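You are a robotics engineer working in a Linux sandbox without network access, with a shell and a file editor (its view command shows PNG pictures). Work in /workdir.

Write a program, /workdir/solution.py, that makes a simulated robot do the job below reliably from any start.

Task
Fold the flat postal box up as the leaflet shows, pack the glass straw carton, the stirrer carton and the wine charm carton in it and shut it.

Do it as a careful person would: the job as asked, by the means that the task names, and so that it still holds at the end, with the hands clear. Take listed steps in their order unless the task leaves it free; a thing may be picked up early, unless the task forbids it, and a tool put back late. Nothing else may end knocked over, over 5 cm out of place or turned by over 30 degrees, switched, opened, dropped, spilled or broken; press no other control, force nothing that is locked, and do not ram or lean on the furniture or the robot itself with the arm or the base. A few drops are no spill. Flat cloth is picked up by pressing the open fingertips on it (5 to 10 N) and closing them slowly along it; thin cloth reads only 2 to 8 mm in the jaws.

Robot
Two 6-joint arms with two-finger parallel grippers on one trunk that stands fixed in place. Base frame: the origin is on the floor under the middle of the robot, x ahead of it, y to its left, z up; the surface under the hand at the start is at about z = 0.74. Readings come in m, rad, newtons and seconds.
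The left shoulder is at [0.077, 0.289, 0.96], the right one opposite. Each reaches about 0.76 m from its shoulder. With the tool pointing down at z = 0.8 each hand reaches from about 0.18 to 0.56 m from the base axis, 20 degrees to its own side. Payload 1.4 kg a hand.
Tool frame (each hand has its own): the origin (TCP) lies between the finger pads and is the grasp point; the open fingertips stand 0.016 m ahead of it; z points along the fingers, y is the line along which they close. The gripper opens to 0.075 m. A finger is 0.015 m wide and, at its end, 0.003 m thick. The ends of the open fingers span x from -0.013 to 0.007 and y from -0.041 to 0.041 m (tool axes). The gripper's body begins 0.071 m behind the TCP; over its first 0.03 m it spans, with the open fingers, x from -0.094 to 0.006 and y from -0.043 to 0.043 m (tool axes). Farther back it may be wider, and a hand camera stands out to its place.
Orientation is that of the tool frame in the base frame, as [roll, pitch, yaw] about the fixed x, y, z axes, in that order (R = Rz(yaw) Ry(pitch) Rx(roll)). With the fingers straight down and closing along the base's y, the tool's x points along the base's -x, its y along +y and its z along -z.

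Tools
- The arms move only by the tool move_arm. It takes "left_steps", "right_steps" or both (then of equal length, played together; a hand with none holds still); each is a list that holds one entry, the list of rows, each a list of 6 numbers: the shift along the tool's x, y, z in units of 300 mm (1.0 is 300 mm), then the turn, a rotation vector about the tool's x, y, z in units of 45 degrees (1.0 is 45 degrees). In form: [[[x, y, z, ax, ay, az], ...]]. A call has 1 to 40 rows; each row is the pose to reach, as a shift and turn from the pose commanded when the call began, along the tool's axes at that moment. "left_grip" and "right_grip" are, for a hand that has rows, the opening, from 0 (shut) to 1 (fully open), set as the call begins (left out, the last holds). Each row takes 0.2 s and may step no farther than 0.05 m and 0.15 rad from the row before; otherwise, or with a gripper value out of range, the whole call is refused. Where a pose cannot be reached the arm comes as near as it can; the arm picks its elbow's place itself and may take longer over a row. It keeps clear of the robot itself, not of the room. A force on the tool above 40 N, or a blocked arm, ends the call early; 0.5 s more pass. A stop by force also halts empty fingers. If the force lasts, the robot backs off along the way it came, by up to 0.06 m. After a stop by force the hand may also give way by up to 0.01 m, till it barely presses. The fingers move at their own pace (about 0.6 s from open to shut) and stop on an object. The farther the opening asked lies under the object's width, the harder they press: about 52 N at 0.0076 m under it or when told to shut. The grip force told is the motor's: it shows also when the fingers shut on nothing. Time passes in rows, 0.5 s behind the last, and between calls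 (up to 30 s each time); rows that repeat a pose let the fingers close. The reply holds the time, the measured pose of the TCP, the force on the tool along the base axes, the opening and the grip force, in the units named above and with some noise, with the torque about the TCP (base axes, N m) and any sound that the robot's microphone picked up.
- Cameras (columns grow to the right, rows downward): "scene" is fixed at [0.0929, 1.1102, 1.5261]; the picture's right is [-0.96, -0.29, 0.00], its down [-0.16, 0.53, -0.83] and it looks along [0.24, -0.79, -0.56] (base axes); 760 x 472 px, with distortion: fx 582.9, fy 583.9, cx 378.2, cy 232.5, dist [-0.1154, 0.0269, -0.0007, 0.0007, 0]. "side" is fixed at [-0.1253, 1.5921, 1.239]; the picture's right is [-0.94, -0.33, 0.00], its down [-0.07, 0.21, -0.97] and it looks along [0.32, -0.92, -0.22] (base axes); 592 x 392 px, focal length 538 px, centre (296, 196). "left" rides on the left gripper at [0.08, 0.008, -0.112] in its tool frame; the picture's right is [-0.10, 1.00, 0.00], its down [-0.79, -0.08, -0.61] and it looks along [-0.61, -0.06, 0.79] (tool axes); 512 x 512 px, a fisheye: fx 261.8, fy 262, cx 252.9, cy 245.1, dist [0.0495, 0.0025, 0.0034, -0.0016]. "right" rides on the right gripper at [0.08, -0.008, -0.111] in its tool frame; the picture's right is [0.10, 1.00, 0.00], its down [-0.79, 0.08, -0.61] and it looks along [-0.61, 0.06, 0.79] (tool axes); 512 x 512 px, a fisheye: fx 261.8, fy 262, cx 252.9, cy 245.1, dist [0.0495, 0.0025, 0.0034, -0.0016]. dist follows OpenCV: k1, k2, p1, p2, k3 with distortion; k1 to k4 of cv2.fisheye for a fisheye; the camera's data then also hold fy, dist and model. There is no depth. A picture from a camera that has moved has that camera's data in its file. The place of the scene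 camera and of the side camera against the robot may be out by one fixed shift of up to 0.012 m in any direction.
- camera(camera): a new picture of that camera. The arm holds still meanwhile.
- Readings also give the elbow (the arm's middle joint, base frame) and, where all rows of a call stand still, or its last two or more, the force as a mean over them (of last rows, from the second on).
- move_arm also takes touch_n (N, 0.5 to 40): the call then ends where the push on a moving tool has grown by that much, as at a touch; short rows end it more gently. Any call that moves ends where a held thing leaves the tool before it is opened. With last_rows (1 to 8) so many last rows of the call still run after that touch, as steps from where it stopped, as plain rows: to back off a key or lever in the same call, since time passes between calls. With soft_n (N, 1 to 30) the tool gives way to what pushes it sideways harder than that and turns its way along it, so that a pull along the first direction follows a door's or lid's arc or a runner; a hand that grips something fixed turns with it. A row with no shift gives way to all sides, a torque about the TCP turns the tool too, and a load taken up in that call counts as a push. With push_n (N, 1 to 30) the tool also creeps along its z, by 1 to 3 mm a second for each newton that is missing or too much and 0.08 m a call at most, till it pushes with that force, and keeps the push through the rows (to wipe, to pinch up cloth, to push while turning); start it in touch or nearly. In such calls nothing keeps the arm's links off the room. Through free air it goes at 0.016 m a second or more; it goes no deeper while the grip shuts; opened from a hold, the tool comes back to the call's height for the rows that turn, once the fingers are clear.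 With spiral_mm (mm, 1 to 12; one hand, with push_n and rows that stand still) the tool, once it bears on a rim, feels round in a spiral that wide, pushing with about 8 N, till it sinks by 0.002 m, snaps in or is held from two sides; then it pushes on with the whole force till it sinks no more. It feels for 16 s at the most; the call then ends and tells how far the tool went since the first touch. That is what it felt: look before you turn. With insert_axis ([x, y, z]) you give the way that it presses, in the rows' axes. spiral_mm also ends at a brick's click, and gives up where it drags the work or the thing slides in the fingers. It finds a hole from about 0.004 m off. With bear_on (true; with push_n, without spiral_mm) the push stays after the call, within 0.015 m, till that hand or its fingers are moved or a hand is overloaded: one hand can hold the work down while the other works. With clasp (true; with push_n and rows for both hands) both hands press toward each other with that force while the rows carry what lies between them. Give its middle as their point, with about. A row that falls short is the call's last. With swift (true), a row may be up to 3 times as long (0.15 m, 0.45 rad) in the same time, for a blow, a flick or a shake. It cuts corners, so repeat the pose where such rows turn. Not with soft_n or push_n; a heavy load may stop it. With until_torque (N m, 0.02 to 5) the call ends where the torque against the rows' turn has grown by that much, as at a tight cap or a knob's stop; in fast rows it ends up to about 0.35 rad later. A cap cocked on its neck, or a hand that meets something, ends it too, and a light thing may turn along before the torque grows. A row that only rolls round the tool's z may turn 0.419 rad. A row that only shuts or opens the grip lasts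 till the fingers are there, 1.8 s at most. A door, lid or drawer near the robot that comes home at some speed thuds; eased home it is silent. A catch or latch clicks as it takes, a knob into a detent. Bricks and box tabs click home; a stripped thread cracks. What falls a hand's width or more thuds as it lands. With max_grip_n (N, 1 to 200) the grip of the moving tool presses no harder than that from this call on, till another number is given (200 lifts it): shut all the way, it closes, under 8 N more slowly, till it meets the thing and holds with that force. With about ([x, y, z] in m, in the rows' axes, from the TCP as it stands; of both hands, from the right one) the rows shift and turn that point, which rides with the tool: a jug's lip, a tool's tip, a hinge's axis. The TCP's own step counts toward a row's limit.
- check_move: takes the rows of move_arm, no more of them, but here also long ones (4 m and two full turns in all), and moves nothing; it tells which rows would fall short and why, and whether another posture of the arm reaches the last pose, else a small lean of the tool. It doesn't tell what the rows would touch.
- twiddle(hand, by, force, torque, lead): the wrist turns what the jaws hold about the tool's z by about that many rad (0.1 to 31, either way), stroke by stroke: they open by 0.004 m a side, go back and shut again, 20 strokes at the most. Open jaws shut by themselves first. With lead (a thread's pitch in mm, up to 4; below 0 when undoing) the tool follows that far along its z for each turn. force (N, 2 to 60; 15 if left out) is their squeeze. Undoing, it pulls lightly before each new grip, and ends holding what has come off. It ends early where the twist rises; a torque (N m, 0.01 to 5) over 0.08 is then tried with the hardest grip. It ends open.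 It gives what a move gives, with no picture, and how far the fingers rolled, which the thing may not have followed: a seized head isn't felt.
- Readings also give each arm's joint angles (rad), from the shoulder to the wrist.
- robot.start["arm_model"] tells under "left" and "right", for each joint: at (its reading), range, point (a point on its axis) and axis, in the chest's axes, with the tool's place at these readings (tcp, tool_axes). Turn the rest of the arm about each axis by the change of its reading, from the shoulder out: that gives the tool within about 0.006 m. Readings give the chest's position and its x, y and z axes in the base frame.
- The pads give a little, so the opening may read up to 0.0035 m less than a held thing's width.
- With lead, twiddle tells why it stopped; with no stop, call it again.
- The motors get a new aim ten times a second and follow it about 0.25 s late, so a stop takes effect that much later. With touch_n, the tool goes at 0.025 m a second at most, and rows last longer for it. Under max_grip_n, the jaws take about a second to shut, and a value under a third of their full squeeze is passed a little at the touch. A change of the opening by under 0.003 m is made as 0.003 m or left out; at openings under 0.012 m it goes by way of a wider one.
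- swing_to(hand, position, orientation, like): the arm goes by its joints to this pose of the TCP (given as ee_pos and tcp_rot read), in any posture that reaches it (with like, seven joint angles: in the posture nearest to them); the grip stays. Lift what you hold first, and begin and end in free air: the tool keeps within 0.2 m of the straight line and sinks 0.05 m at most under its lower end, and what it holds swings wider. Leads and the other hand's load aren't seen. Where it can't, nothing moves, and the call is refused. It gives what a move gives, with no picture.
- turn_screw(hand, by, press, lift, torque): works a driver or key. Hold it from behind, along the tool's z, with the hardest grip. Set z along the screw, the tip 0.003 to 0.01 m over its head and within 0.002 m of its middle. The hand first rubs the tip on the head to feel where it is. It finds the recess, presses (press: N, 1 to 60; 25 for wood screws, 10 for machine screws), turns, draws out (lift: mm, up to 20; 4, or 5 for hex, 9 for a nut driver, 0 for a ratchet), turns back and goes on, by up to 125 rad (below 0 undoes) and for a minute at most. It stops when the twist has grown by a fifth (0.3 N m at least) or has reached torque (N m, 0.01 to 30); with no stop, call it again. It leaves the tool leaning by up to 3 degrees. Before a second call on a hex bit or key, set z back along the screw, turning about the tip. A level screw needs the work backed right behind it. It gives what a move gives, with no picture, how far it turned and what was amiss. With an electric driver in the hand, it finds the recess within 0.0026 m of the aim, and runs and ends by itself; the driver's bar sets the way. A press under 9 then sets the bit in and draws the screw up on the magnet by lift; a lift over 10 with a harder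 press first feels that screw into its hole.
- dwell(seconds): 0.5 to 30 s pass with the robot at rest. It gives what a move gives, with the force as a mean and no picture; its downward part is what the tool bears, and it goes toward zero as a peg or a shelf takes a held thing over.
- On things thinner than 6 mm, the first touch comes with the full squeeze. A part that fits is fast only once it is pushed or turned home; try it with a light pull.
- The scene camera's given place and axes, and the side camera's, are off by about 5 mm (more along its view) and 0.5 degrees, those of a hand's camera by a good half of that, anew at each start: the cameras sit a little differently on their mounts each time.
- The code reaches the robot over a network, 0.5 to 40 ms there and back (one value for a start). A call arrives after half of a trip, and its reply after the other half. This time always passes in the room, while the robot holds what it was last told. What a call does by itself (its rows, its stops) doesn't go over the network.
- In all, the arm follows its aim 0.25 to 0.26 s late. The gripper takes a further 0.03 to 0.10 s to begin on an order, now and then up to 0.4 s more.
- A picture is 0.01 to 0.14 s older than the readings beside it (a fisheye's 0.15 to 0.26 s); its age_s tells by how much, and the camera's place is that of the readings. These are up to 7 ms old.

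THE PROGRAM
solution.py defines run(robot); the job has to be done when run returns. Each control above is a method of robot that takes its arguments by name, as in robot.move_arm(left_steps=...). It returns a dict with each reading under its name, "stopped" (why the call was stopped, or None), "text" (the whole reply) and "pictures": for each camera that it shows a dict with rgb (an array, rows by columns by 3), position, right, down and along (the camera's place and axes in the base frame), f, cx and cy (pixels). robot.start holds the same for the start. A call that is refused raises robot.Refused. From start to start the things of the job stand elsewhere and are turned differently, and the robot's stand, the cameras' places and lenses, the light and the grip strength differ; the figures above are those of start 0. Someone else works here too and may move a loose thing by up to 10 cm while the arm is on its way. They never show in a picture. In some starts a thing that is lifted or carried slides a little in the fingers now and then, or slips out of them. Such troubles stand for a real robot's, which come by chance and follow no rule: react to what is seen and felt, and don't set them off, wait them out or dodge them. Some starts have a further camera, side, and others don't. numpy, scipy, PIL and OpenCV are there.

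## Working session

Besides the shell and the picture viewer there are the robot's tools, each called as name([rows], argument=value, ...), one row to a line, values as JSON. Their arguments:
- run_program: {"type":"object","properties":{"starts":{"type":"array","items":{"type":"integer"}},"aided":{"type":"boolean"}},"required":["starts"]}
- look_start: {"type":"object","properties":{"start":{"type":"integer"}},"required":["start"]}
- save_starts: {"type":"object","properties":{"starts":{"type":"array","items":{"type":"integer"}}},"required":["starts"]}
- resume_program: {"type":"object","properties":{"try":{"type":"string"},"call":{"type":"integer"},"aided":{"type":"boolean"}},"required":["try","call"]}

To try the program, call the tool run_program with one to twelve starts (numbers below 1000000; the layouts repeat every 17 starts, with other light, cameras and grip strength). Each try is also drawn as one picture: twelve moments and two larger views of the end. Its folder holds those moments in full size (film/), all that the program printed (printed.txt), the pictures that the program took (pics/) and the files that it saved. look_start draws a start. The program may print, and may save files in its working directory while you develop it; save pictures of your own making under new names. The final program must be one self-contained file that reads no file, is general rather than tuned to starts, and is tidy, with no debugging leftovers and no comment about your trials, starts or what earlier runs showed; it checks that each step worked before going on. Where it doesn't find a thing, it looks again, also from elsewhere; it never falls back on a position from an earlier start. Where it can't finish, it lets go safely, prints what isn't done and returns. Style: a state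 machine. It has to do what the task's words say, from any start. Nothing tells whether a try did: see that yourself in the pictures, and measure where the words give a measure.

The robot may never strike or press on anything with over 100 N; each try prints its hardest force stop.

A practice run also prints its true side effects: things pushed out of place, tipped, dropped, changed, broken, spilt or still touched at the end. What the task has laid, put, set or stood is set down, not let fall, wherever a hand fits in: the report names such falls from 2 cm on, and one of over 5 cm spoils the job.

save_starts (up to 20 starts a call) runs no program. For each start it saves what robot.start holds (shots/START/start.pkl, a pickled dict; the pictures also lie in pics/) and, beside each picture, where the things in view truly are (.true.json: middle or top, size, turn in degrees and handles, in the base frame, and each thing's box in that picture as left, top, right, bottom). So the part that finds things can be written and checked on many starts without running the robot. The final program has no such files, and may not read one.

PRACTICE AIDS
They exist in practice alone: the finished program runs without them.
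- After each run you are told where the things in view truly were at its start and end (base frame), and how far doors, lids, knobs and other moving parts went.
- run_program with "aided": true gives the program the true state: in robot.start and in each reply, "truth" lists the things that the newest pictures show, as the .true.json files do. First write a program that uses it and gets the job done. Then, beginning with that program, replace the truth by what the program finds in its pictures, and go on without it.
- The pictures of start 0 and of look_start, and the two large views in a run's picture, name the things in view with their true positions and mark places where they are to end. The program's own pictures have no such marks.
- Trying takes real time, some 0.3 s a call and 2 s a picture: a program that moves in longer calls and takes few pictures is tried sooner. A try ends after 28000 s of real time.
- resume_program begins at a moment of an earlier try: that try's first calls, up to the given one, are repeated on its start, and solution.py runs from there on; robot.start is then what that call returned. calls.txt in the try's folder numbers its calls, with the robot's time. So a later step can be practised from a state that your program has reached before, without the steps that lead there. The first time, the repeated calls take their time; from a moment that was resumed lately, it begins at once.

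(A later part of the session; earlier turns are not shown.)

```bash
cd /workdir/dev; cat plan.py
```

```text
# ---- choosing how the hands stand for a fold
OTHER={'left':'right','right':'left'}
_z=np.r_[np.linspace(0.0145,-0.005,20),np.linspace(-0.007,-0.055,21)]
SHUT_FINGERS=np.array([(x,s*np.interp(-z,[-0.015,0,0.02,0.04,0.057],[0.003,0.0048,0.010,0.017,0.024]),z) for z in _z
                       for x in (0.0065,np.interp(-z,[-0.015,0.04],[-0.005,-0.05])) for s in (1,-1)])
TIP=np.array([0,0,0.015])
def hinge(name,ang):
    """point on the crease, and the panel's outward direction, inward normal and crease axis"""
    _,pt,ax,_=PANELS[name]; T=panel_poses(ang)[name]; a=np.array([*ax,0.])
    return app(T,[*pt,CARD/2]),T[:3,:3]@np.cross(UP,a),T[:3,2],T[:3,:3]@a
def against(name,ang,spot,R,force=0.):
    """the shut fingers touch the outer face of a panel, their tip behind `spot` of the blank"""
    T=panel_poses(ang)[name]; X=(SHUT_FINGERS-TIP)@R.T; Y=X@T[:3,:3]+[*spot,0]; outline=np.array(PANELS[name][3])
    on=((Y[:,:2]>=outline.min(0))&(Y[:,:2]<=outline.max(0))).all(1)
    tip=app(T,[*spot,-Y[on,2].max()]); tip[2]=max(tip[2],-X[:,2].min())
    return Way(tip,R,T[:3,2]*force)
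def grab(R,inward):
    """how well the fingertips meet the edge of card that lies flat: 1 is best, below 0 they ride over it"""
    X=(SHUT_FINGERS-TIP)@R.T; z=X[:,2]-X[:,2].min(); far=X@inward; lead=far[z<0.0035].max()
    first=z[(far>lead-0.0003)&(z<0.0035)].min(); hang=far[z<0.02].max()-lead
    return 1-first/0.0012-max(hang-0.002,0)/0.004
def bite(R,inward,gap):
    """how far the fingertips get under an edge that stands `gap` above the table"""
    X=(SHUT_FINGERS-TIP)@R.T; z=X[:,2]-X[:,2].min(); far=X@inward
    return far[z<max(gap-0.005,0.001)].max()-far[(z>gap-0.001)&(z<gap+0.008)].max()
def leans(azimuth,turns=(0,-25,25,-50,50),tilts=(32,42)):
    return [(lean(azimuth+t,k,r),-abs(t)/250) for t,k,r in product(turns,tilts,range(-135,181,45))]
def sweep_leans(azimuth,gap):
    options=[(R,m,bite(R,rz(azimuth)[:,0],min(gap,0.016))) for R,m in leans(azimuth,(0,-30,30,-60,60),(8,20,32,42))]
    return [(R,m+min(b,0.004)*100) for R,m,b in options if b>0.0005]
def edge_leans(azimuth):
    """ways to hold the shut fingers against an edge that is pushed toward `azimuth`"""
    inward=rz(azimuth)[:,0]; out=[]
    for side,tilt,roll in product((0,-15,15,-28,28,-40,40),(0,4,8),range(-165,181,15)):
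        R=rz(azimuth)@ry(-tilt)@rx(side)@rz(roll)@DOWN; g=grab(R,inward)
        if g>0.3: out.append((R,0.6*g-abs(side)/150))
    return out
def stances(world,options,touch,enough=10):
    """the best few of the options (merit, hand, steps) that leave room"""
    out=[]
    for merit,h,steps,*key in sorted(options,key=lambda o:-o[0]):
        if sum(c.room>0.012 and c.hand==h for c in out)>=enough*2: continue
        c=Stance(world,h,steps(),merit,touch); c.key=key and key[0]
        if c.room>0.003: out.append(c)
    return out
class Stance:
    """one way for a hand to do a step: its path, the room that it leaves and how good it is otherwise"""
    def __init__(s,world,h,steps,merit=0.,touch=()):
        s.hand,s.merit,s.ways,s.balls,s.room=h,merit,[],[],1.
        s.angles=[]
        for way,opening,ang in steps:
            s.angles.append(ang); w=way.within(world.B); q,m=ik(h,w.T); s.ways.append(w); s.room=min(s.room,m*0.1)
            if s.room<0: return
            P=balls(h,q,opening); s.balls.append(P); g=gaps(P,world.panels(ang)+world.things)
            g[:FINGERS]=gaps(P[:FINGERS],world.panels(ang,touch)+world.things)+0.004
            if np.linalg.norm(w.F)>6:
                q=q+jac(h,q).T@np.r_[w.F,np.cross(w.R@w.at,w.F)]/STIFF; s.balls.append(balls(h,q,opening))
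                s.room=min(s.room,0.1*min((q-LIM[:,0]).min(),(LIM[:,1]-q).min()))
            s.room=min(s.room,g.min(),gaps(P,SLAB).min()-0.015,(P[:,2]-RADII)[FINGERS:].min()-TABLE)
    def score(s,room=1.): return min(s.room,room,0.02)*50+s.merit-(5 if min(s.room,room)<0.003 else 0)
def strength(h,w,direction=-UP):
    """the push that the soft joints give before the command runs too far ahead of the hand"""
    J=jac(h,ik(h,w.T)[0])[:3]
    return 0.1/np.linalg.norm(J@(J.T@direction/STIFF))
def holders(world,h,spots,states,force):
    out=[]; yaw=heading(world.B); shoulder=np.array([0.06,0.3*SIDE[h]])
    for (u,v),merit in spots:
        x,y=app(world.B,[u,v,0])[:2]-shoulder; radial=np.degrees(np.arctan2(y,x))-yaw
        for turn,tilt,roll in [(0,0,r) for r in (0,-60,60)]+[(t,k,r) for t in (-90,-45,0,45,90) for k in (18,35) for r in (0,-t or 90)]:
            way=Way([u,v,0.001],lean(radial+turn,tilt,roll))
            c=Stance(world,h,[(way,0,a) for a in states],merit-tilt/200-abs(roll+turn)/600,touch=world.lying())
            if c.room>0:
                w=c.ways[0]; f=min(force,strength(h,w)); c.merit+=2*(f/force-1); c.force=f; q=ik(h,w.T)[0]
                c.balls=[c.balls[0],balls(h,q+jac(h,q)[:3].T@(-UP*f)/STIFF,0)]; out.append(c)
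    return out
def best(cands): return max(cands,key=Stance.score)
def best_pair(workers,holders_of,line=None):
    top,pick=-99,None; cache={}
    ranked=sorted(workers,key=Stance.score,reverse=True)
    for w in [c for h in SIDE for c in [c for c in ranked if c.hand==h][:12]]:
        h=OTHER[w.hand]
        if h not in cache: cache[h]=sorted(holders_of(h),key=Stance.score,reverse=True)
        for c in cache[h]:
            if w.score()+c.score()<=top: break
            off=0 if line is None else abs((w.ways[3].p-c.ways[0].p)@line)
            if w.score()+c.score()-off*60<=top: continue
            room=min(apart(P,Q) for P in w.balls for Q in c.balls)-0.02; sc=w.score()+c.score(room)-off*60
            if sc>top: top,pick,c.spare=sc,(w,c),room
    return pick,top
def heading(B): return np.degrees(np.arctan2(B[1,0],B[0,0]))
class World:
    def __init__(s,B,ang={},things=()): s.B,s.ang,s.things,s.cache=B,dict(ang),list(things),{}
    def panels(s,ang={},skip=()):
        ang={**s.ang,**ang}; key=(s.B.tobytes(),tuple(ang.items()),tuple(skip))
        if key not in s.cache:
            if len(s.cache)>500: s.cache.clear()
            s.cache[key]=panel_blocks(s.B,ang,skip)
        return s.cache[key]
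    def lying(s): return [n for n,T in panel_poses(s.ang).items() if T[2,2]>0.99]

FAMILY={'L':('L','lf','lb'),'R':('R','rf','rb'),'I':('F','T','I'),'lw':('lw',),'rw':('rw',),'P':('B','D','P')}
# the middle of the free edge, how far the hand may stand aside of it, the force that folds the panel there, the middle of the panel that is held down
EDGE={'L':((0,0.1548),0.05,3.8,(0,0)),'R':((0,-0.1548),0.05,3.8,(0,0)),'lw':((0.218,0.142),0.018,4.5,(0.218,0)),'rw':((0.218,-0.142),0.018,4.5,(0.218,0)),'P':((0.318,0),0.045,5.5,(0.195,0))}
def spots_for(name):
    e,aside,force,m=EDGE[name]; _,out,_,axis=hinge(name,{}); out,axis=out[:2],axis[:2]
    deep=(-0.015,0,0.015) if name=='P' else (-0.02,0,0.03)
    return [e+axis*aside*k for k in (0,-1,1)],[(m+axis*aside*k+out*d,3*d) for k in (0,-1,1) for d in deep],force
LIFT=(0,3,6,9,12,16,20,25,30,36)
def side_spots(name):
    s=1 if name=='L' else -1
    return [((u,s*v),3*v-abs(u)*1.5) for u in (-0.11,-0.05,0,0.05,0.11) for v in (-0.04,-0.01,0.02)]
def pad_leans(inward):
    """ways to set one pad of the open jaws against an edge that lies flat: axes, the pad's lowest point, merit"""
    az=np.degrees(np.arctan2(inward[1],inward[0])); out=[]
    for side,turn,roll in product((0,-10,10,-20,20,-30,30),(0,-12,12),(90,-90)):
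        R=rz(az+turn)@ry(-4)@rx(side)@rz(roll)@DOWN; y=-np.sign(R[:,1]@inward)*0.0375
        x=0.001 if side==0 else min((-0.005,0.007),key=lambda x:R[2,0]*x)
        if side==turn==0 or side and R[:,0]@inward*np.sign(x)>0.1: out.append((R,np.array([x,y,0.015]),-abs(side)/60))
    return out
LID=[{'B':0.68*a,'D':min(0.4*a,11+0.1*a)} for a in (0,2,4,7,10,14,19,25,32,40)]
def edge_lifts(world,name):
    """raise a panel that lies flat by the friction of a pad that pushes on its edge"""
    out=hinge(name,{})[1]; push=10.
    if name=='I':
        spots=[(-0.188,v) for v in (0,-0.02,0.02)]; stages=[({'F':a,'T':min(a*0.7,11),'I':min(a*0.62,10)},min(a*0.2,2.)) for a in (0,1.2,2.5,5,8,12,17,23,30)]
        holds=[((u,v),-abs(v)*3-u) for u in (-0.04,0,0.04) for v in (-0.02,0,0.02)]; push=10.
    elif name=='P':
        spots=[(0.318,v) for v in (0,-0.04,0.04)]; stages=[({'B':a,'D':min(a*0.75,9),'P':min(a*0.2,2)},min(a*0.12,1.4)) for a in (0,0.7,1.5,3,5,8,12,17,23,30)]
        holds=[((u,v),-abs(v)*3+u) for u in (-0.04,-0.02,0,0.02) for v in (-0.04,0,0.04)]; push=5.
    else:
        spots,holds,force=spots_for(name); stages=[({name:a},force*min(a/12.7,1)) for a in (0,6,13,22,30,38,46,54)]
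    def steps(spot,R,at):
        way=lambda ang,F:Way(app(panel_poses(ang)[name],[*spot,0]),R,F,at); first=way({},(0,0,0))
        yield first.shifted(out*0.014+UP*0.05),0.075,{}
        yield first.shifted(out*0.014+UP*0.002),0.075,{}
        for ang,force in stages:
            _,d,n,_=hinge(name,ang); yield way(ang,n*force-d*push*np.interp(d[2],[0.6,0.9],[1,0.3])),0.075,ang
    options=[(m-0.1*(k>0),h,partial(steps,p,R,at)) for R,at,m in pad_leans(-out) for h in SIDE for k,p in enumerate(spots)]
    return best_pair(stances(world,options,FAMILY[name]+('floor','D')),lambda h:holders(world,h,holds,[{},stages[-1][0]],max(10,1.4*push)),world.B[:3,:3]@hinge(name,{})[3])
def behind(name,ang,spot,R,force):
    """the shut fingers touch a rising panel from outside, their tips 12 mm below its free edge"""
    T=panel_poses(ang)[name]; _,d,n,_=hinge(name,ang); out=hinge(name,{})[1]
    depth,push=(0.028,-0.5) if name=='P' else (0.014,5)
    if d@out<0: return against(name,ang,np.array(spot)-out[:2]*depth,R,force)
    edge=app(T,[*spot,0]); X=(SHUT_FINGERS-TIP)@R.T; z=max(edge[2]-depth,0)-X[:,2].min(); below=edge[2]-z-X[:,2]
    need=np.where(below>=0,-below*(d@out)/max(d[2],0.05)-X@out,-1); k=need.argmax()
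    return Way(edge+out*need[k]+UP*(z-edge[2])+X[k],R,n*force-d*np.interp(d[2],[0.35,0.8],[push,0]),TIP+R.T@X[k])
def fold_steps(name,spot,R,rest,stages):
    """get behind the free edge of a panel that rests at the angles `rest`, and push it through the stages"""
    out=hinge(name,{})[1]; total=lambda ang:sum(ang.values())
    first=behind(name,rest,spot,R,0); under=(app(panel_poses(rest)[name],[*spot,0])-app(first.T,TIP))@out; back=out*(under+0.014) if total(rest)<90 else -hinge(name,rest)[2]*0.015
    yield first.shifted(back+UP*0.05),0,{}
    yield first.shifted(back),0,{}
    yield first.shifted(0,first.F*0.8),0,rest
    for ang,force in stages:
        if total(ang)>total(rest)+5: yield behind(name,ang,spot,R,force*min((total(ang)-total(rest))/14,1)),0,ang
def sweeps(world,name):
    rest={name:world.ang.get(name,0)}; spots,holds,force=spots_for(name); _,out,_,axis=hinge(name,{})
    stages=[({name:a},force) for a in (20,30,42,55,68,82,96,110,124,136)]
    if name in 'LR': stages+=[({name:143},11),({name:149},20)]; holds=side_spots(name)
    else:
        stages+=[({name:a},force) for a in (148,158,166)]
        holds=[(np.array(EDGE[name][3])+axis[:2]*a-out[:2]*d,-3*d) for a in (-0.06,-0.03,0,0.03) for d in ((0,0.02) if name=='P' else (0,0.02,0.045))]
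    options=[(m-0.1*(k>0),h,partial(fold_steps,name,p,R,rest,stages)) for R,m in sweep_leans(np.degrees(np.arctan2(-out[1],-out[0])),app(panel_poses(rest)[name],[*spots[0],0])[2]) for h in SIDE for k,p in enumerate(spots)]
    return best_pair(stances(world,options,FAMILY[name]+('D',)),lambda h:holders(world,h,holds,[{},stages[-1][0]],16))
def lid_raises(world):
    """take the lid by a wing and stand the back wall up"""
    def steps(name,flip,lead,lag,top):
        s=1 if name=='lw' else -1; rest=world.ang.get('B',0); spot=(0.196,s*0.128); ang=dict(world.ang)
        first=pinch(name,ang,spot,s*lead,flip); yield first.shifted(-first.R[:,2]*0.045),0.03,{}
        yield first,0.03,{}
        for t in np.linspace(0,1,8):
            ang={name:ang[name],'B':rest+(top-rest)*t,'D':max(world.ang.get('D',0)*(1-t),min(50*t,7))}; w=pinch(name,ang,spot,s*(lead+(lag-lead)*t),flip); _,d,n,_=hinge('B',ang)
            yield w.shifted(0,n*min(20*t,3)+d*1.5),0.003,ang
        ang={**ang,'B':top*0.62,'D':0}; last=pinch(name,ang,spot,s*(lead+lag)/2,flip); yield last,0.026,ang
        yield last.shifted(-last.R[:,2]*0.045),0.026,ang
    options=[((top-86)/30-abs(lead-lag)/100,h,partial(steps,name,flip,lead,lag,top)) for h in SIDE for name in ('lw','rw') for flip in (1,-1)
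             for top in (86,70,55) for lead in (0,-25) for lag in (-10,-25,-40,-55)]
    spots=[((u,v),-abs(v)*3) for u in (-0.03,0) for v in (-0.05,0,0.05)]
    return best_pair(stances(world,options,('lw','rw')),lambda h:holders(world,h,spots,[{},{'B':86,'D':7}],12))
def panel_sets(world,name,target):
    """pinch a wing or the flap and bend it back to an angle"""
    def steps(spot,slant,flip):
        first=pinch(name,world.ang,spot,slant,flip); last=pinch(name,{**world.ang,name:target},spot,slant,flip)
        yield first.shifted(-first.R[:,2]*0.045),0.03,{}
        yield first,0.03,{}
        yield last,0.003,{name:target}
        yield last,0.02,{name:target}
        yield last.shifted(-last.R[:,2]*0.045),0.02,{name:target}
    spots=[(0.308,v) for v in (0,-0.04,0.04)] if name=='P' else [(u,0.131 if name=='lw' else -0.131) for u in (0.2,0.215)]
    options=[(-abs(slant)/100,h,partial(steps,p,slant,flip)) for h in SIDE for p in spots for flip in (1,-1) for slant in (0,-20,20,-40,40)]
    spots=[((u,v),-abs(v)*3) for u in (-0.03,0) for v in (-0.05,0,0.05)]
    return best_pair(stances(world,options,(name,)),lambda h:holders(world,h,spots,[{}],10))
TUCK=((50,23),(56,32),(64,37),(72,41),(80,45),(87,50),(90,55),(90,61),(90,66))
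def wing_squeezes(world):
    """both hands press the wings in and carry the lid down between them"""
    def steps(name,R):
        s=1 if name=='lw' else -1; spot=(0.238,s*0.127); rest={k:world.ang[k] for k in ('B','D',name)}; out=np.array([0,s,0.])
        first=against(name,rest,spot,R)
        yield first.shifted(out*0.03+UP*0.03),0,{}
        yield first.shifted(out*0.015),0,{}
        yield first,0,{}
        for ang in [{**rest,name:a} for a in np.linspace(rest[name],102,4)[1:]]+[{'B':b,'D':d,name:102} for b,d in TUCK]:
            w=against(name,ang,spot,R); yield w.shifted(0,hinge(name,ang)[2]*np.interp(ang[name],[rest[name],102],[1,4.5])-hinge('B',ang)[1]*1.7*(ang['D']!=rest['D'])),0,ang
        yield w.shifted(out*0.03+UP*0.02),0,{**ang,name:88}
    def hand(name,h):
        options=[(m,h,partial(steps,name,R)) for R,m in leans(-90 if name=='lw' else 90,(0,-25,25,-50,50),(25,35,45))]
        return sorted(stances(world,options,(name,)),key=Stance.score,reverse=True)[:8]
    pairs=[(a,c) for h in SIDE for a,c in product(hand('lw',h),hand('rw',OTHER[h]))]
    if not pairs: return None,-99
    def score(p):
        p[1].spare=min(apart(P,Q) for P,Q in zip(p[0].balls,p[1].balls))-0.02
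        return p[0].score()+p[1].score(p[1].spare)
    pick=max(pairs,key=score); return pick,score(pick)
def lid_shuts(world):
    rest={k:world.ang[k] for k in 'BD'}
    stages=[({'B':b,'D':d},2.) for b,d in ((55,9),(66,11),(78,13),(87,16),(88,26),(88,36),(88,46),(88,56),(88,64),(88,71),(88,76),(88,81),(89,85),(90,89))]
    options=[(m-abs(v)*3,h,partial(fold_steps,'D',(0.2745,v),R,rest,stages)) for R,m in sweep_leans(180,0.02) for h in SIDE for v in (0,-0.04,0.04)]
    return best_pair(stances(world,options,('D','P')),lambda h:rim_holders(world,h,[{'B':85,'D':30}],10))
def rim_holders(world,h,states,force):
    out=[]
    for v,az,tilt,roll in product((-0.06,0,0.06),(-90,-45,0,45,90),(20,35),(0,90,180,270)):
        R=rz(az)@ry(-tilt)@rz(roll-az)@DOWN
        c=Stance(world,h,[(Way([-0.0725,v,0.057],R),0,a) for a in states],-tilt/200-abs(v)*3,('F','T','I','lf','rf')); c.force=force
        if c.room>0: out.append(c)
    return out
def ear_turns(world,name):
    """pinch an ear from above and turn it in about its crease"""
    side=PANELS[name][0]; s=1 if side=='L' else -1; f=-1 if name[1]=='f' else 1; rest=world.ang.get(name,0)
    def steps(reach,slant,flip,start,top):
        way=lambda lean,a:pinch(name,{side:lean,name:a},(f*(0.0732+reach),s*0.149),s*f*(90+slant),flip)
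        first,last=way(world.ang[side],start),way(90.5,top*0.6); first.R=way(90.5,start).R
        yield first.shifted(-first.R[:,2]*0.038),0.03,{}
        yield first,0.03,{}
        for a in np.linspace(start,top,8): yield way(90.5,a),0.003,{side:90,name:a}
        yield last,0.02,{side:90,name:top*0.6}
        yield last.shifted(-last.R[:,2]*0.038),0.026,{side:90,name:top*0.6}
    def spare(reach,slant,flip):
        w=pinch(name,{side:90,name:161},(f*(0.0732+reach),s*0.149),s*f*(90+slant),flip); P=app(w.T,SHUT_FINGERS+np.sign(SHUT_FINGERS[:,1:2])*[0,0.0015,0])
        return 0.1-np.abs(P[P[:,2]<0.057,1]).max()
    options=[(-abs(slant)/100-abs(reach-0.044)*10+(top-156)/30-lag/100,h,partial(steps,reach,slant,flip,rest+lag,top))
             for h in SIDE for top in (161,) for lag in (0,18) for reach in (0.044,0.05) for slant in (0,-15,15,-28,28,-40,40) for flip in (1,-1) if spare(reach,slant,flip)>0.002]
    spots=[((u,v),-abs(v)-abs(u)) for u in (-0.165,-0.105,-0.05,0,0.05,0.105,0.17) for v in (-0.065,0,0.065) if ('I' if u<-0.08 else 'D' if u>0.08 else 'floor') in world.lying()]
    return best_pair(stances(world,options,(name,side)),lambda h:holders(world,h,spots,[{},{name:130}],12)+(rim_holders(world,h,[{}],12) if world.ang.get('T',0)>70 else []))
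ROLL=[(12,4,3),(22,8,7),(32,10,9),(44,10,9),(56,9,8),(68,8,7),(80,8,7),(90,12,10)]
# the inner fingertip's place from the front crease, the tool's tilt, the opening, the hinges T and I, the push down and the push on the front wall
DIE=[(0.024,0.091,22,0.066,28,12,0),(0.036,0.080,22,0.066,47,12,0),(0.043,0.068,22,0.066,66,12,0),(0.046,0.056,22,0.060,80,14,0),
     (0.0455,0.046,17,0.051,86,22,3),(0.0435,0.035,11,0.047,88,36,7),(0.041,0.023,5,0.043,90,46,9),(0.0385,0.012,0,0.04,90,52,9)]
def front_rolls(world):
    """sweep the front wall up with shut fingers, then roll the inner wall over it between the opened jaws"""
    rest={k:world.ang.get(k,0) for k in 'FTI'}; crease=np.array([-0.0766,0,CARD/2])
    def steps(v,roll,side):
        axes=lambda tilt:ry(-tilt)@rx(side)@rz(roll)@DOWN
        yield from fold_steps('I',(-0.188,v),axes(26),rest,[(dict(zip('FTI',a)),3.2) for a in ROLL])
        for u,z,tilt,opening,top,inner,back in DIE:
            R=axes(tilt); ang={'F':90,'T':top,'I':inner}; p=crease+[u,v,z]
            at=TIP+[0,np.sign(R[0,1])*opening/2,0]; outer=p-R@(at-TIP)*2; back=np.array([back,0.,0])
            yield Way(p,R,hinge('I',ang)[2]*6.5+back,at,np.cross(outer-p,back)),opening,ang
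    options=[(-abs(v)*6-abs(side)/100,h,partial(steps,v,roll,side)) for h in SIDE for v in (0,-0.025,0.025) for roll in (90,-90) for side in (0,-15,15,-30,30)]
    spots=[((u,v),-abs(v)*3-u*3) for u in (0.03,0.055) for v in (-0.05,-0.025,0,0.025,0.05)]
    return best_pair(stances(world,options,('F','T','I','lf','rf','floor')),lambda h:holders(world,h,spots,[{},{'F':90,'T':45,'I':45}],15))
def pinch(name,ang,spot,slant,flip):
    """the jaws hold a panel by its faces; the fingers point at its crease, turned by `slant` in its plane"""
    _,d,n,_=hinge(name,ang); z=rotvec(n*np.radians(slant))@-d
    return Way(app(panel_poses(ang)[name],[*spot,CARD/2]),frame(z,np.cross(n*flip,z)),at=np.zeros(3))
def blend(B0,B1,t):
    turn=(heading(B1)-heading(B0)+180)%360-180
    return pose(B0[:3,3]+(B1[:3,3]-B0[:3,3])*t,rz(heading(B0)+turn*t))
def slides(world,goal,walls):
    """take the box by a wall and slide it to the goal"""
    out=[]
    for name,h,u,slant,flip in product(walls,SIDE,(0,-0.03,0.03),(0,-25,25),(1,-1)):
        w=wall_grip(name,u,slant,flip) if name=='F' else pinch(name,world.ang,(u,0.138 if name=='L' else -0.138),slant,flip)
        back=-w.R[:,2]*0.05; touch=('F','T','I','lf','rf') if name=='F' else (name,)
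        a=Stance(world,h,[(w.shifted(back),0.035,{}),(w,0.035,{})],-abs(u)*3-abs(slant)/100,touch)
        for t in np.linspace(0,1,9)[1:]:
            if a.room<0: break
            c=Stance(World(blend(world.B,goal,t),world.ang,world.things),h,[(w,0.003,{})]+[(w.shifted(back),0.035,{})]*int(t==1),0,touch)
            a.room=min(a.room,c.room); a.ways+=c.ways
        out.append(a)
    return best(out)
def top_presses(world,h,others):
    """a fingertip on the top of the front wall, clear of the hand that holds the wall shut"""
    out=[]
    for v,az,tilt,roll in product((-0.075,-0.05,0.05,0.075),range(0,360,45),(0,20,35),(0,90,180,270)):
        R=rz(az)@ry(-tilt)@rz(roll-az)@DOWN
        if tilt==0 and az: continue
        c=Stance(world,h,[(Way([-0.0725,v,0.058],R),0,{'F':90,'T':90,'I':90})],-tilt/100-abs(v)*3-0.3*(roll%180>0),('F','T','I','lf','rf'))
        if c.room>0: c.room=min(c.room,min(apart(c.balls[0],Q) for Q in others)-0.02); out.append(c)
    return best(out)
SHUT={'F':90,'T':85,'I':95,'L':89,'R':89,'lf':90,'rf':90,'lb':80,'rb':80}
def wall_grip(wall,along,slant,flip):
    """the jaws on a wall of the box"""
    if wall=='F': return pinch('F',SHUT,(-0.112,along),slant,flip).shifted(np.array([0.0033,0,0]))
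    return pinch(wall,SHUT,(along,0.138 if wall=='L' else -0.138),slant,flip)
def wall_holders(world,h,states,walls='FLR'):
    out=[]
    for wall,along,slant,flip in product(walls,(0,-0.04,0.04),(0,-20,20,-40,40),(1,-1)):
        w=wall_grip(wall,along,slant,flip)
        c=Stance(world,h,[(w.shifted(-w.R[:,2]*0.05),0.04,{}),(w,0.04,{})]+[(w,0.008,a) for a in states],-abs(slant)/150-abs(along)*3-0.2*(wall!='F'),('F','T','I','lf','rf') if wall=='F' else (wall,))
        if c.room>0: c.balls=c.balls[-1:]; c.force=0; out.append(c)
    return out
def tipped(B,angle):
    p=np.array([0.0766,0,CARD/2]); R=ry(angle)
    return B@pose(p-R@p,R)
def tips(world):
    """take the box by its front wall and tip it over on its back wall"""
    out=[]
    for h,v,slant,flip in product(SIDE,(0,-0.04,0.04),(0,-20,20,-40,40),(1,-1)):
        w=wall_grip('F',v,slant,flip); touch=('F','T','I','lf','rf')
        a=Stance(world,h,[(w.shifted(-w.R[:,2]*0.05),0.04,{}),(w,0.04,{})],-abs(v)*3-abs(slant)/150,touch); a.top=0
        for angle in range(15,91,15):
            c=Stance(World(tipped(world.B,angle),{**world.ang,'B':angle},world.things),h,[(w,0.008,{})],0,touch)
            if min(a.room,c.room)<0.008: break
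            a.ways+=c.ways; a.top=angle; a.merit+=0.4
        out.append(a)
    return best(out)
def lid_sweeps(world,bend=10):
    rest={k:world.ang.get(k,0) for k in 'BDP'}
    stages=[({'B':b,'D':d,'P':2},1.5) for b,d in ((2,20),(8,28),(18,28),(30,28),(42,28),(54,28),(66,28),(78,28),(89,28),(90,36))]
    options=[(m-abs(v)*3,h,partial(fold_steps,'P',(0.318,v),R,rest,stages)) for R,m in sweep_leans(180,0.02) for h in SIDE for v in (0,-0.04,0.04)]
    return best_pair(stances(world,options,('D','P')),lambda h:rim_holders(world,h,[{},stages[-1][0]],12))
def lid_turns(world,name,top=108,hold=True):
    """pinch a wing or the flap of the raised lid and turn it in about its crease"""
    rest=world.ang.get(name,0); s=-1 if name=='rw' else 1; b0=world.ang['B']
    def steps(spot,slant,flip,lag,b1):
        way=lambda b,a:pinch(name,{**world.ang,'B':b,name:a},spot,slant,flip)
        first=way(b0,rest); first.R=way(b0,rest+lag).R; done={'B':(b0+b1)/2,name:top*0.6}; last=way(done['B'],top*0.6)
        yield first.shifted(-first.R[:,2]*0.045),0.04,{}
        yield first,0.04,{}
        for t in np.linspace(0,1,7):
            b,a=b0+(b1-b0)*t,rest+lag+(top-rest-lag)*t; yield way(b,a),0.003,{'B':b,name:a}
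        yield last,0.03,done
        yield last.shifted(-last.R[:,2]*0.045),0.03,done
    if name=='P': grips=[((0.305,v),slant) for v in (0,-0.045,0.045) for slant in (0,-20,20,-40,40)]
    else: grips=[((0.218,s*0.129),slant) for slant in (0,-20,20,-40,40)]+[((0.24,s*0.127),-s*slant) for slant in (55,70)]
    options=[(-abs(slant)/200-lag/60-abs(b1-b0)/100,h,partial(steps,spot,slant,flip,lag,b1)) for h in SIDE for spot,slant in grips for flip in (1,-1) for lag in (0,15,30) for b1 in (b0,b0-18,b0+18)]
    workers=stances(world,options,(name,))
    if not hold: return (best(workers),best(workers).score()) if workers else (None,-99)
    return best_pair(workers,lambda h:rim_holders(world,h,[{}],10))
def flap_raises(world,bend=15):
    """pinch the flap and stand the back wall up"""
    b0,d0,p0=(world.ang.get(k,0) for k in 'BDP'); crease=hinge('B',{})[0]
    def steps(v,slant,flip,steep,top):
        way=lambda ang:pinch('P',ang,(0.303,v),slant,flip)
        first=way(world.ang); first.R=way({**world.ang,'P':steep-b0-d0}).R; done={'B':top*0.5,'D':d0,'P':p0}; last=way(done)
        yield first.shifted(-first.R[:,2]*0.045),0.04,{}
        yield first,0.04,{}
        for b in np.linspace(b0,top,10):
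            d=np.interp(b,[b0,b0+10,60,90],[d0,max(d0,22),max(d0,22),d0]); ang={'B':b,'D':d,'P':max(0,steep-b-d)}; w=way(ang); out=unit((w.p-crease)*[1,0,1])
            yield w.shifted(0,out*7+np.cross(out,[0,1,0])*min((b-b0)/8,1.3)),0.003,ang
        yield way({**done,'B':top*0.75}),0.003,{**done,'B':top*0.75}
        yield last,0.03,done
        yield last.shifted(-last.R[:,2]*0.045),0.03,done
    options=[(-abs(slant)/200-steep/100-abs(v)*6+(top-88)/30,h,partial(steps,v,slant,flip,steep,top)) for h in SIDE for v in (0,-0.045,0.045) for slant in (0,-20,20,-40,40) for flip in (1,-1) for steep in (35,50) for top in (88,75)]
    spots=[((u,v),-abs(v)*6) for u in (-0.03,0,0.03) for v in (-0.04,0,0.04)]
    return best_pair(stances(world,options,('P',)),lambda h:holders(world,h,spots,[{},{'B':88,'D':15}],18))
WIDTH={'L':0.0533,'R':0.0533,'lw':0.045,'rw':0.045,'P':0.045}
def jaw_way(name,along,flip,side,a,roll,w,N=0.,outer=(0,0),A=0.):
    """the inner fingertip presses the blank `a` inside of the crease; the other one stands `w` from it, raised by `roll`"""
    c,o,_,axis=hinge(name,{}); e=np.array([*EDGE[name][0],0.]); c=c+axis*((e-c)@axis+along); inner=c*[1,1,0]-o*a+UP*CARD
    y=o*np.cos(np.radians(roll))+UP*np.sin(np.radians(roll)); z=np.cross(y,axis); z=z if z[2]<0 else -z; lift=-z*outer[1]
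    z=rotvec(y*np.radians(side))@z; R=np.column_stack([np.cross(y*flip,z),y*flip,z])
    x=0.001 if side==0 else min((-0.005,0.007),key=lambda x:R[2,0]*x)
    return Way(inner,R,lift-UP*N-o*A,np.array([x,-flip*w/2,0.015]),np.cross(y*w,lift))
def jaw_path(L,a,rest,top):
    """angle of the panel, roll of the hand, opening and the lift of the outer finger"""
    def row(angle,roll):
        d,r=np.radians([angle-roll,roll]); reach=L if d<np.pi/2 else a*np.sin(r)/np.sin(d)
        w=reach*np.cos(d)+a*np.cos(r)+0.0015*np.sin(d)*(angle>0); f=0.19/reach*min((angle-rest)/13,1)
        return angle,roll,w,f*np.cos(d)*(1 if rest<2 or d>np.pi/2 else np.interp(d,[0.1,0.5],[0.7,0]))
    first=-2.4 if rest<45 else 8; margin=L*np.sin(np.radians(rest-first))-a*np.sin(np.radians(first)); out=[]
    for roll in first+np.array([0,2,4.5,7,10,13.5,17,21,25,29,33,37]):
        if roll>35: break
        out.append(row(roll+np.degrees(np.arcsin(min((margin+a*np.sin(np.radians(roll)))/L,0.94))),roll))
    angle,roll=out[-1][:2]
    if angle-roll>52:
        end=min(top,roll+np.degrees(np.arccos(-(a*np.cos(np.radians(roll))-0.006)/L)))
        out+=[row(t,roll) for t in np.linspace(angle,end,int((end-angle)/14)+2)[1:]]
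    return [r for r in out if r[0]<=top+0.1]
def jaw_lifts(world,name):
    def steps(along,flip,side):
        a=0.069-WIDTH[name]; yield jaw_way(name,along,flip,side,a,-2,0.075).shifted(UP*0.06),0.075,{}
        for t,a,roll,w in ((0,a,-2,0.075),(55,a,32,0.06),(150,0.045,32,0.015)): yield jaw_way(name,along,flip,side,a,roll,w),w,{name:t}
    out=[]
    for h,along,flip,side in product(SIDE,(0,),(1,-1),(0,-12,12,-25,25)):
        c=Stance(world,h,steps(along,flip,side),-abs(side)/100,FAMILY[name]+('floor','D')); c.key=along,flip,side
        if c.room>0: c.force=min(strength(h,c.ways[1]),25); c.merit+=c.force/10; out.append(c)
    return best(out)
```

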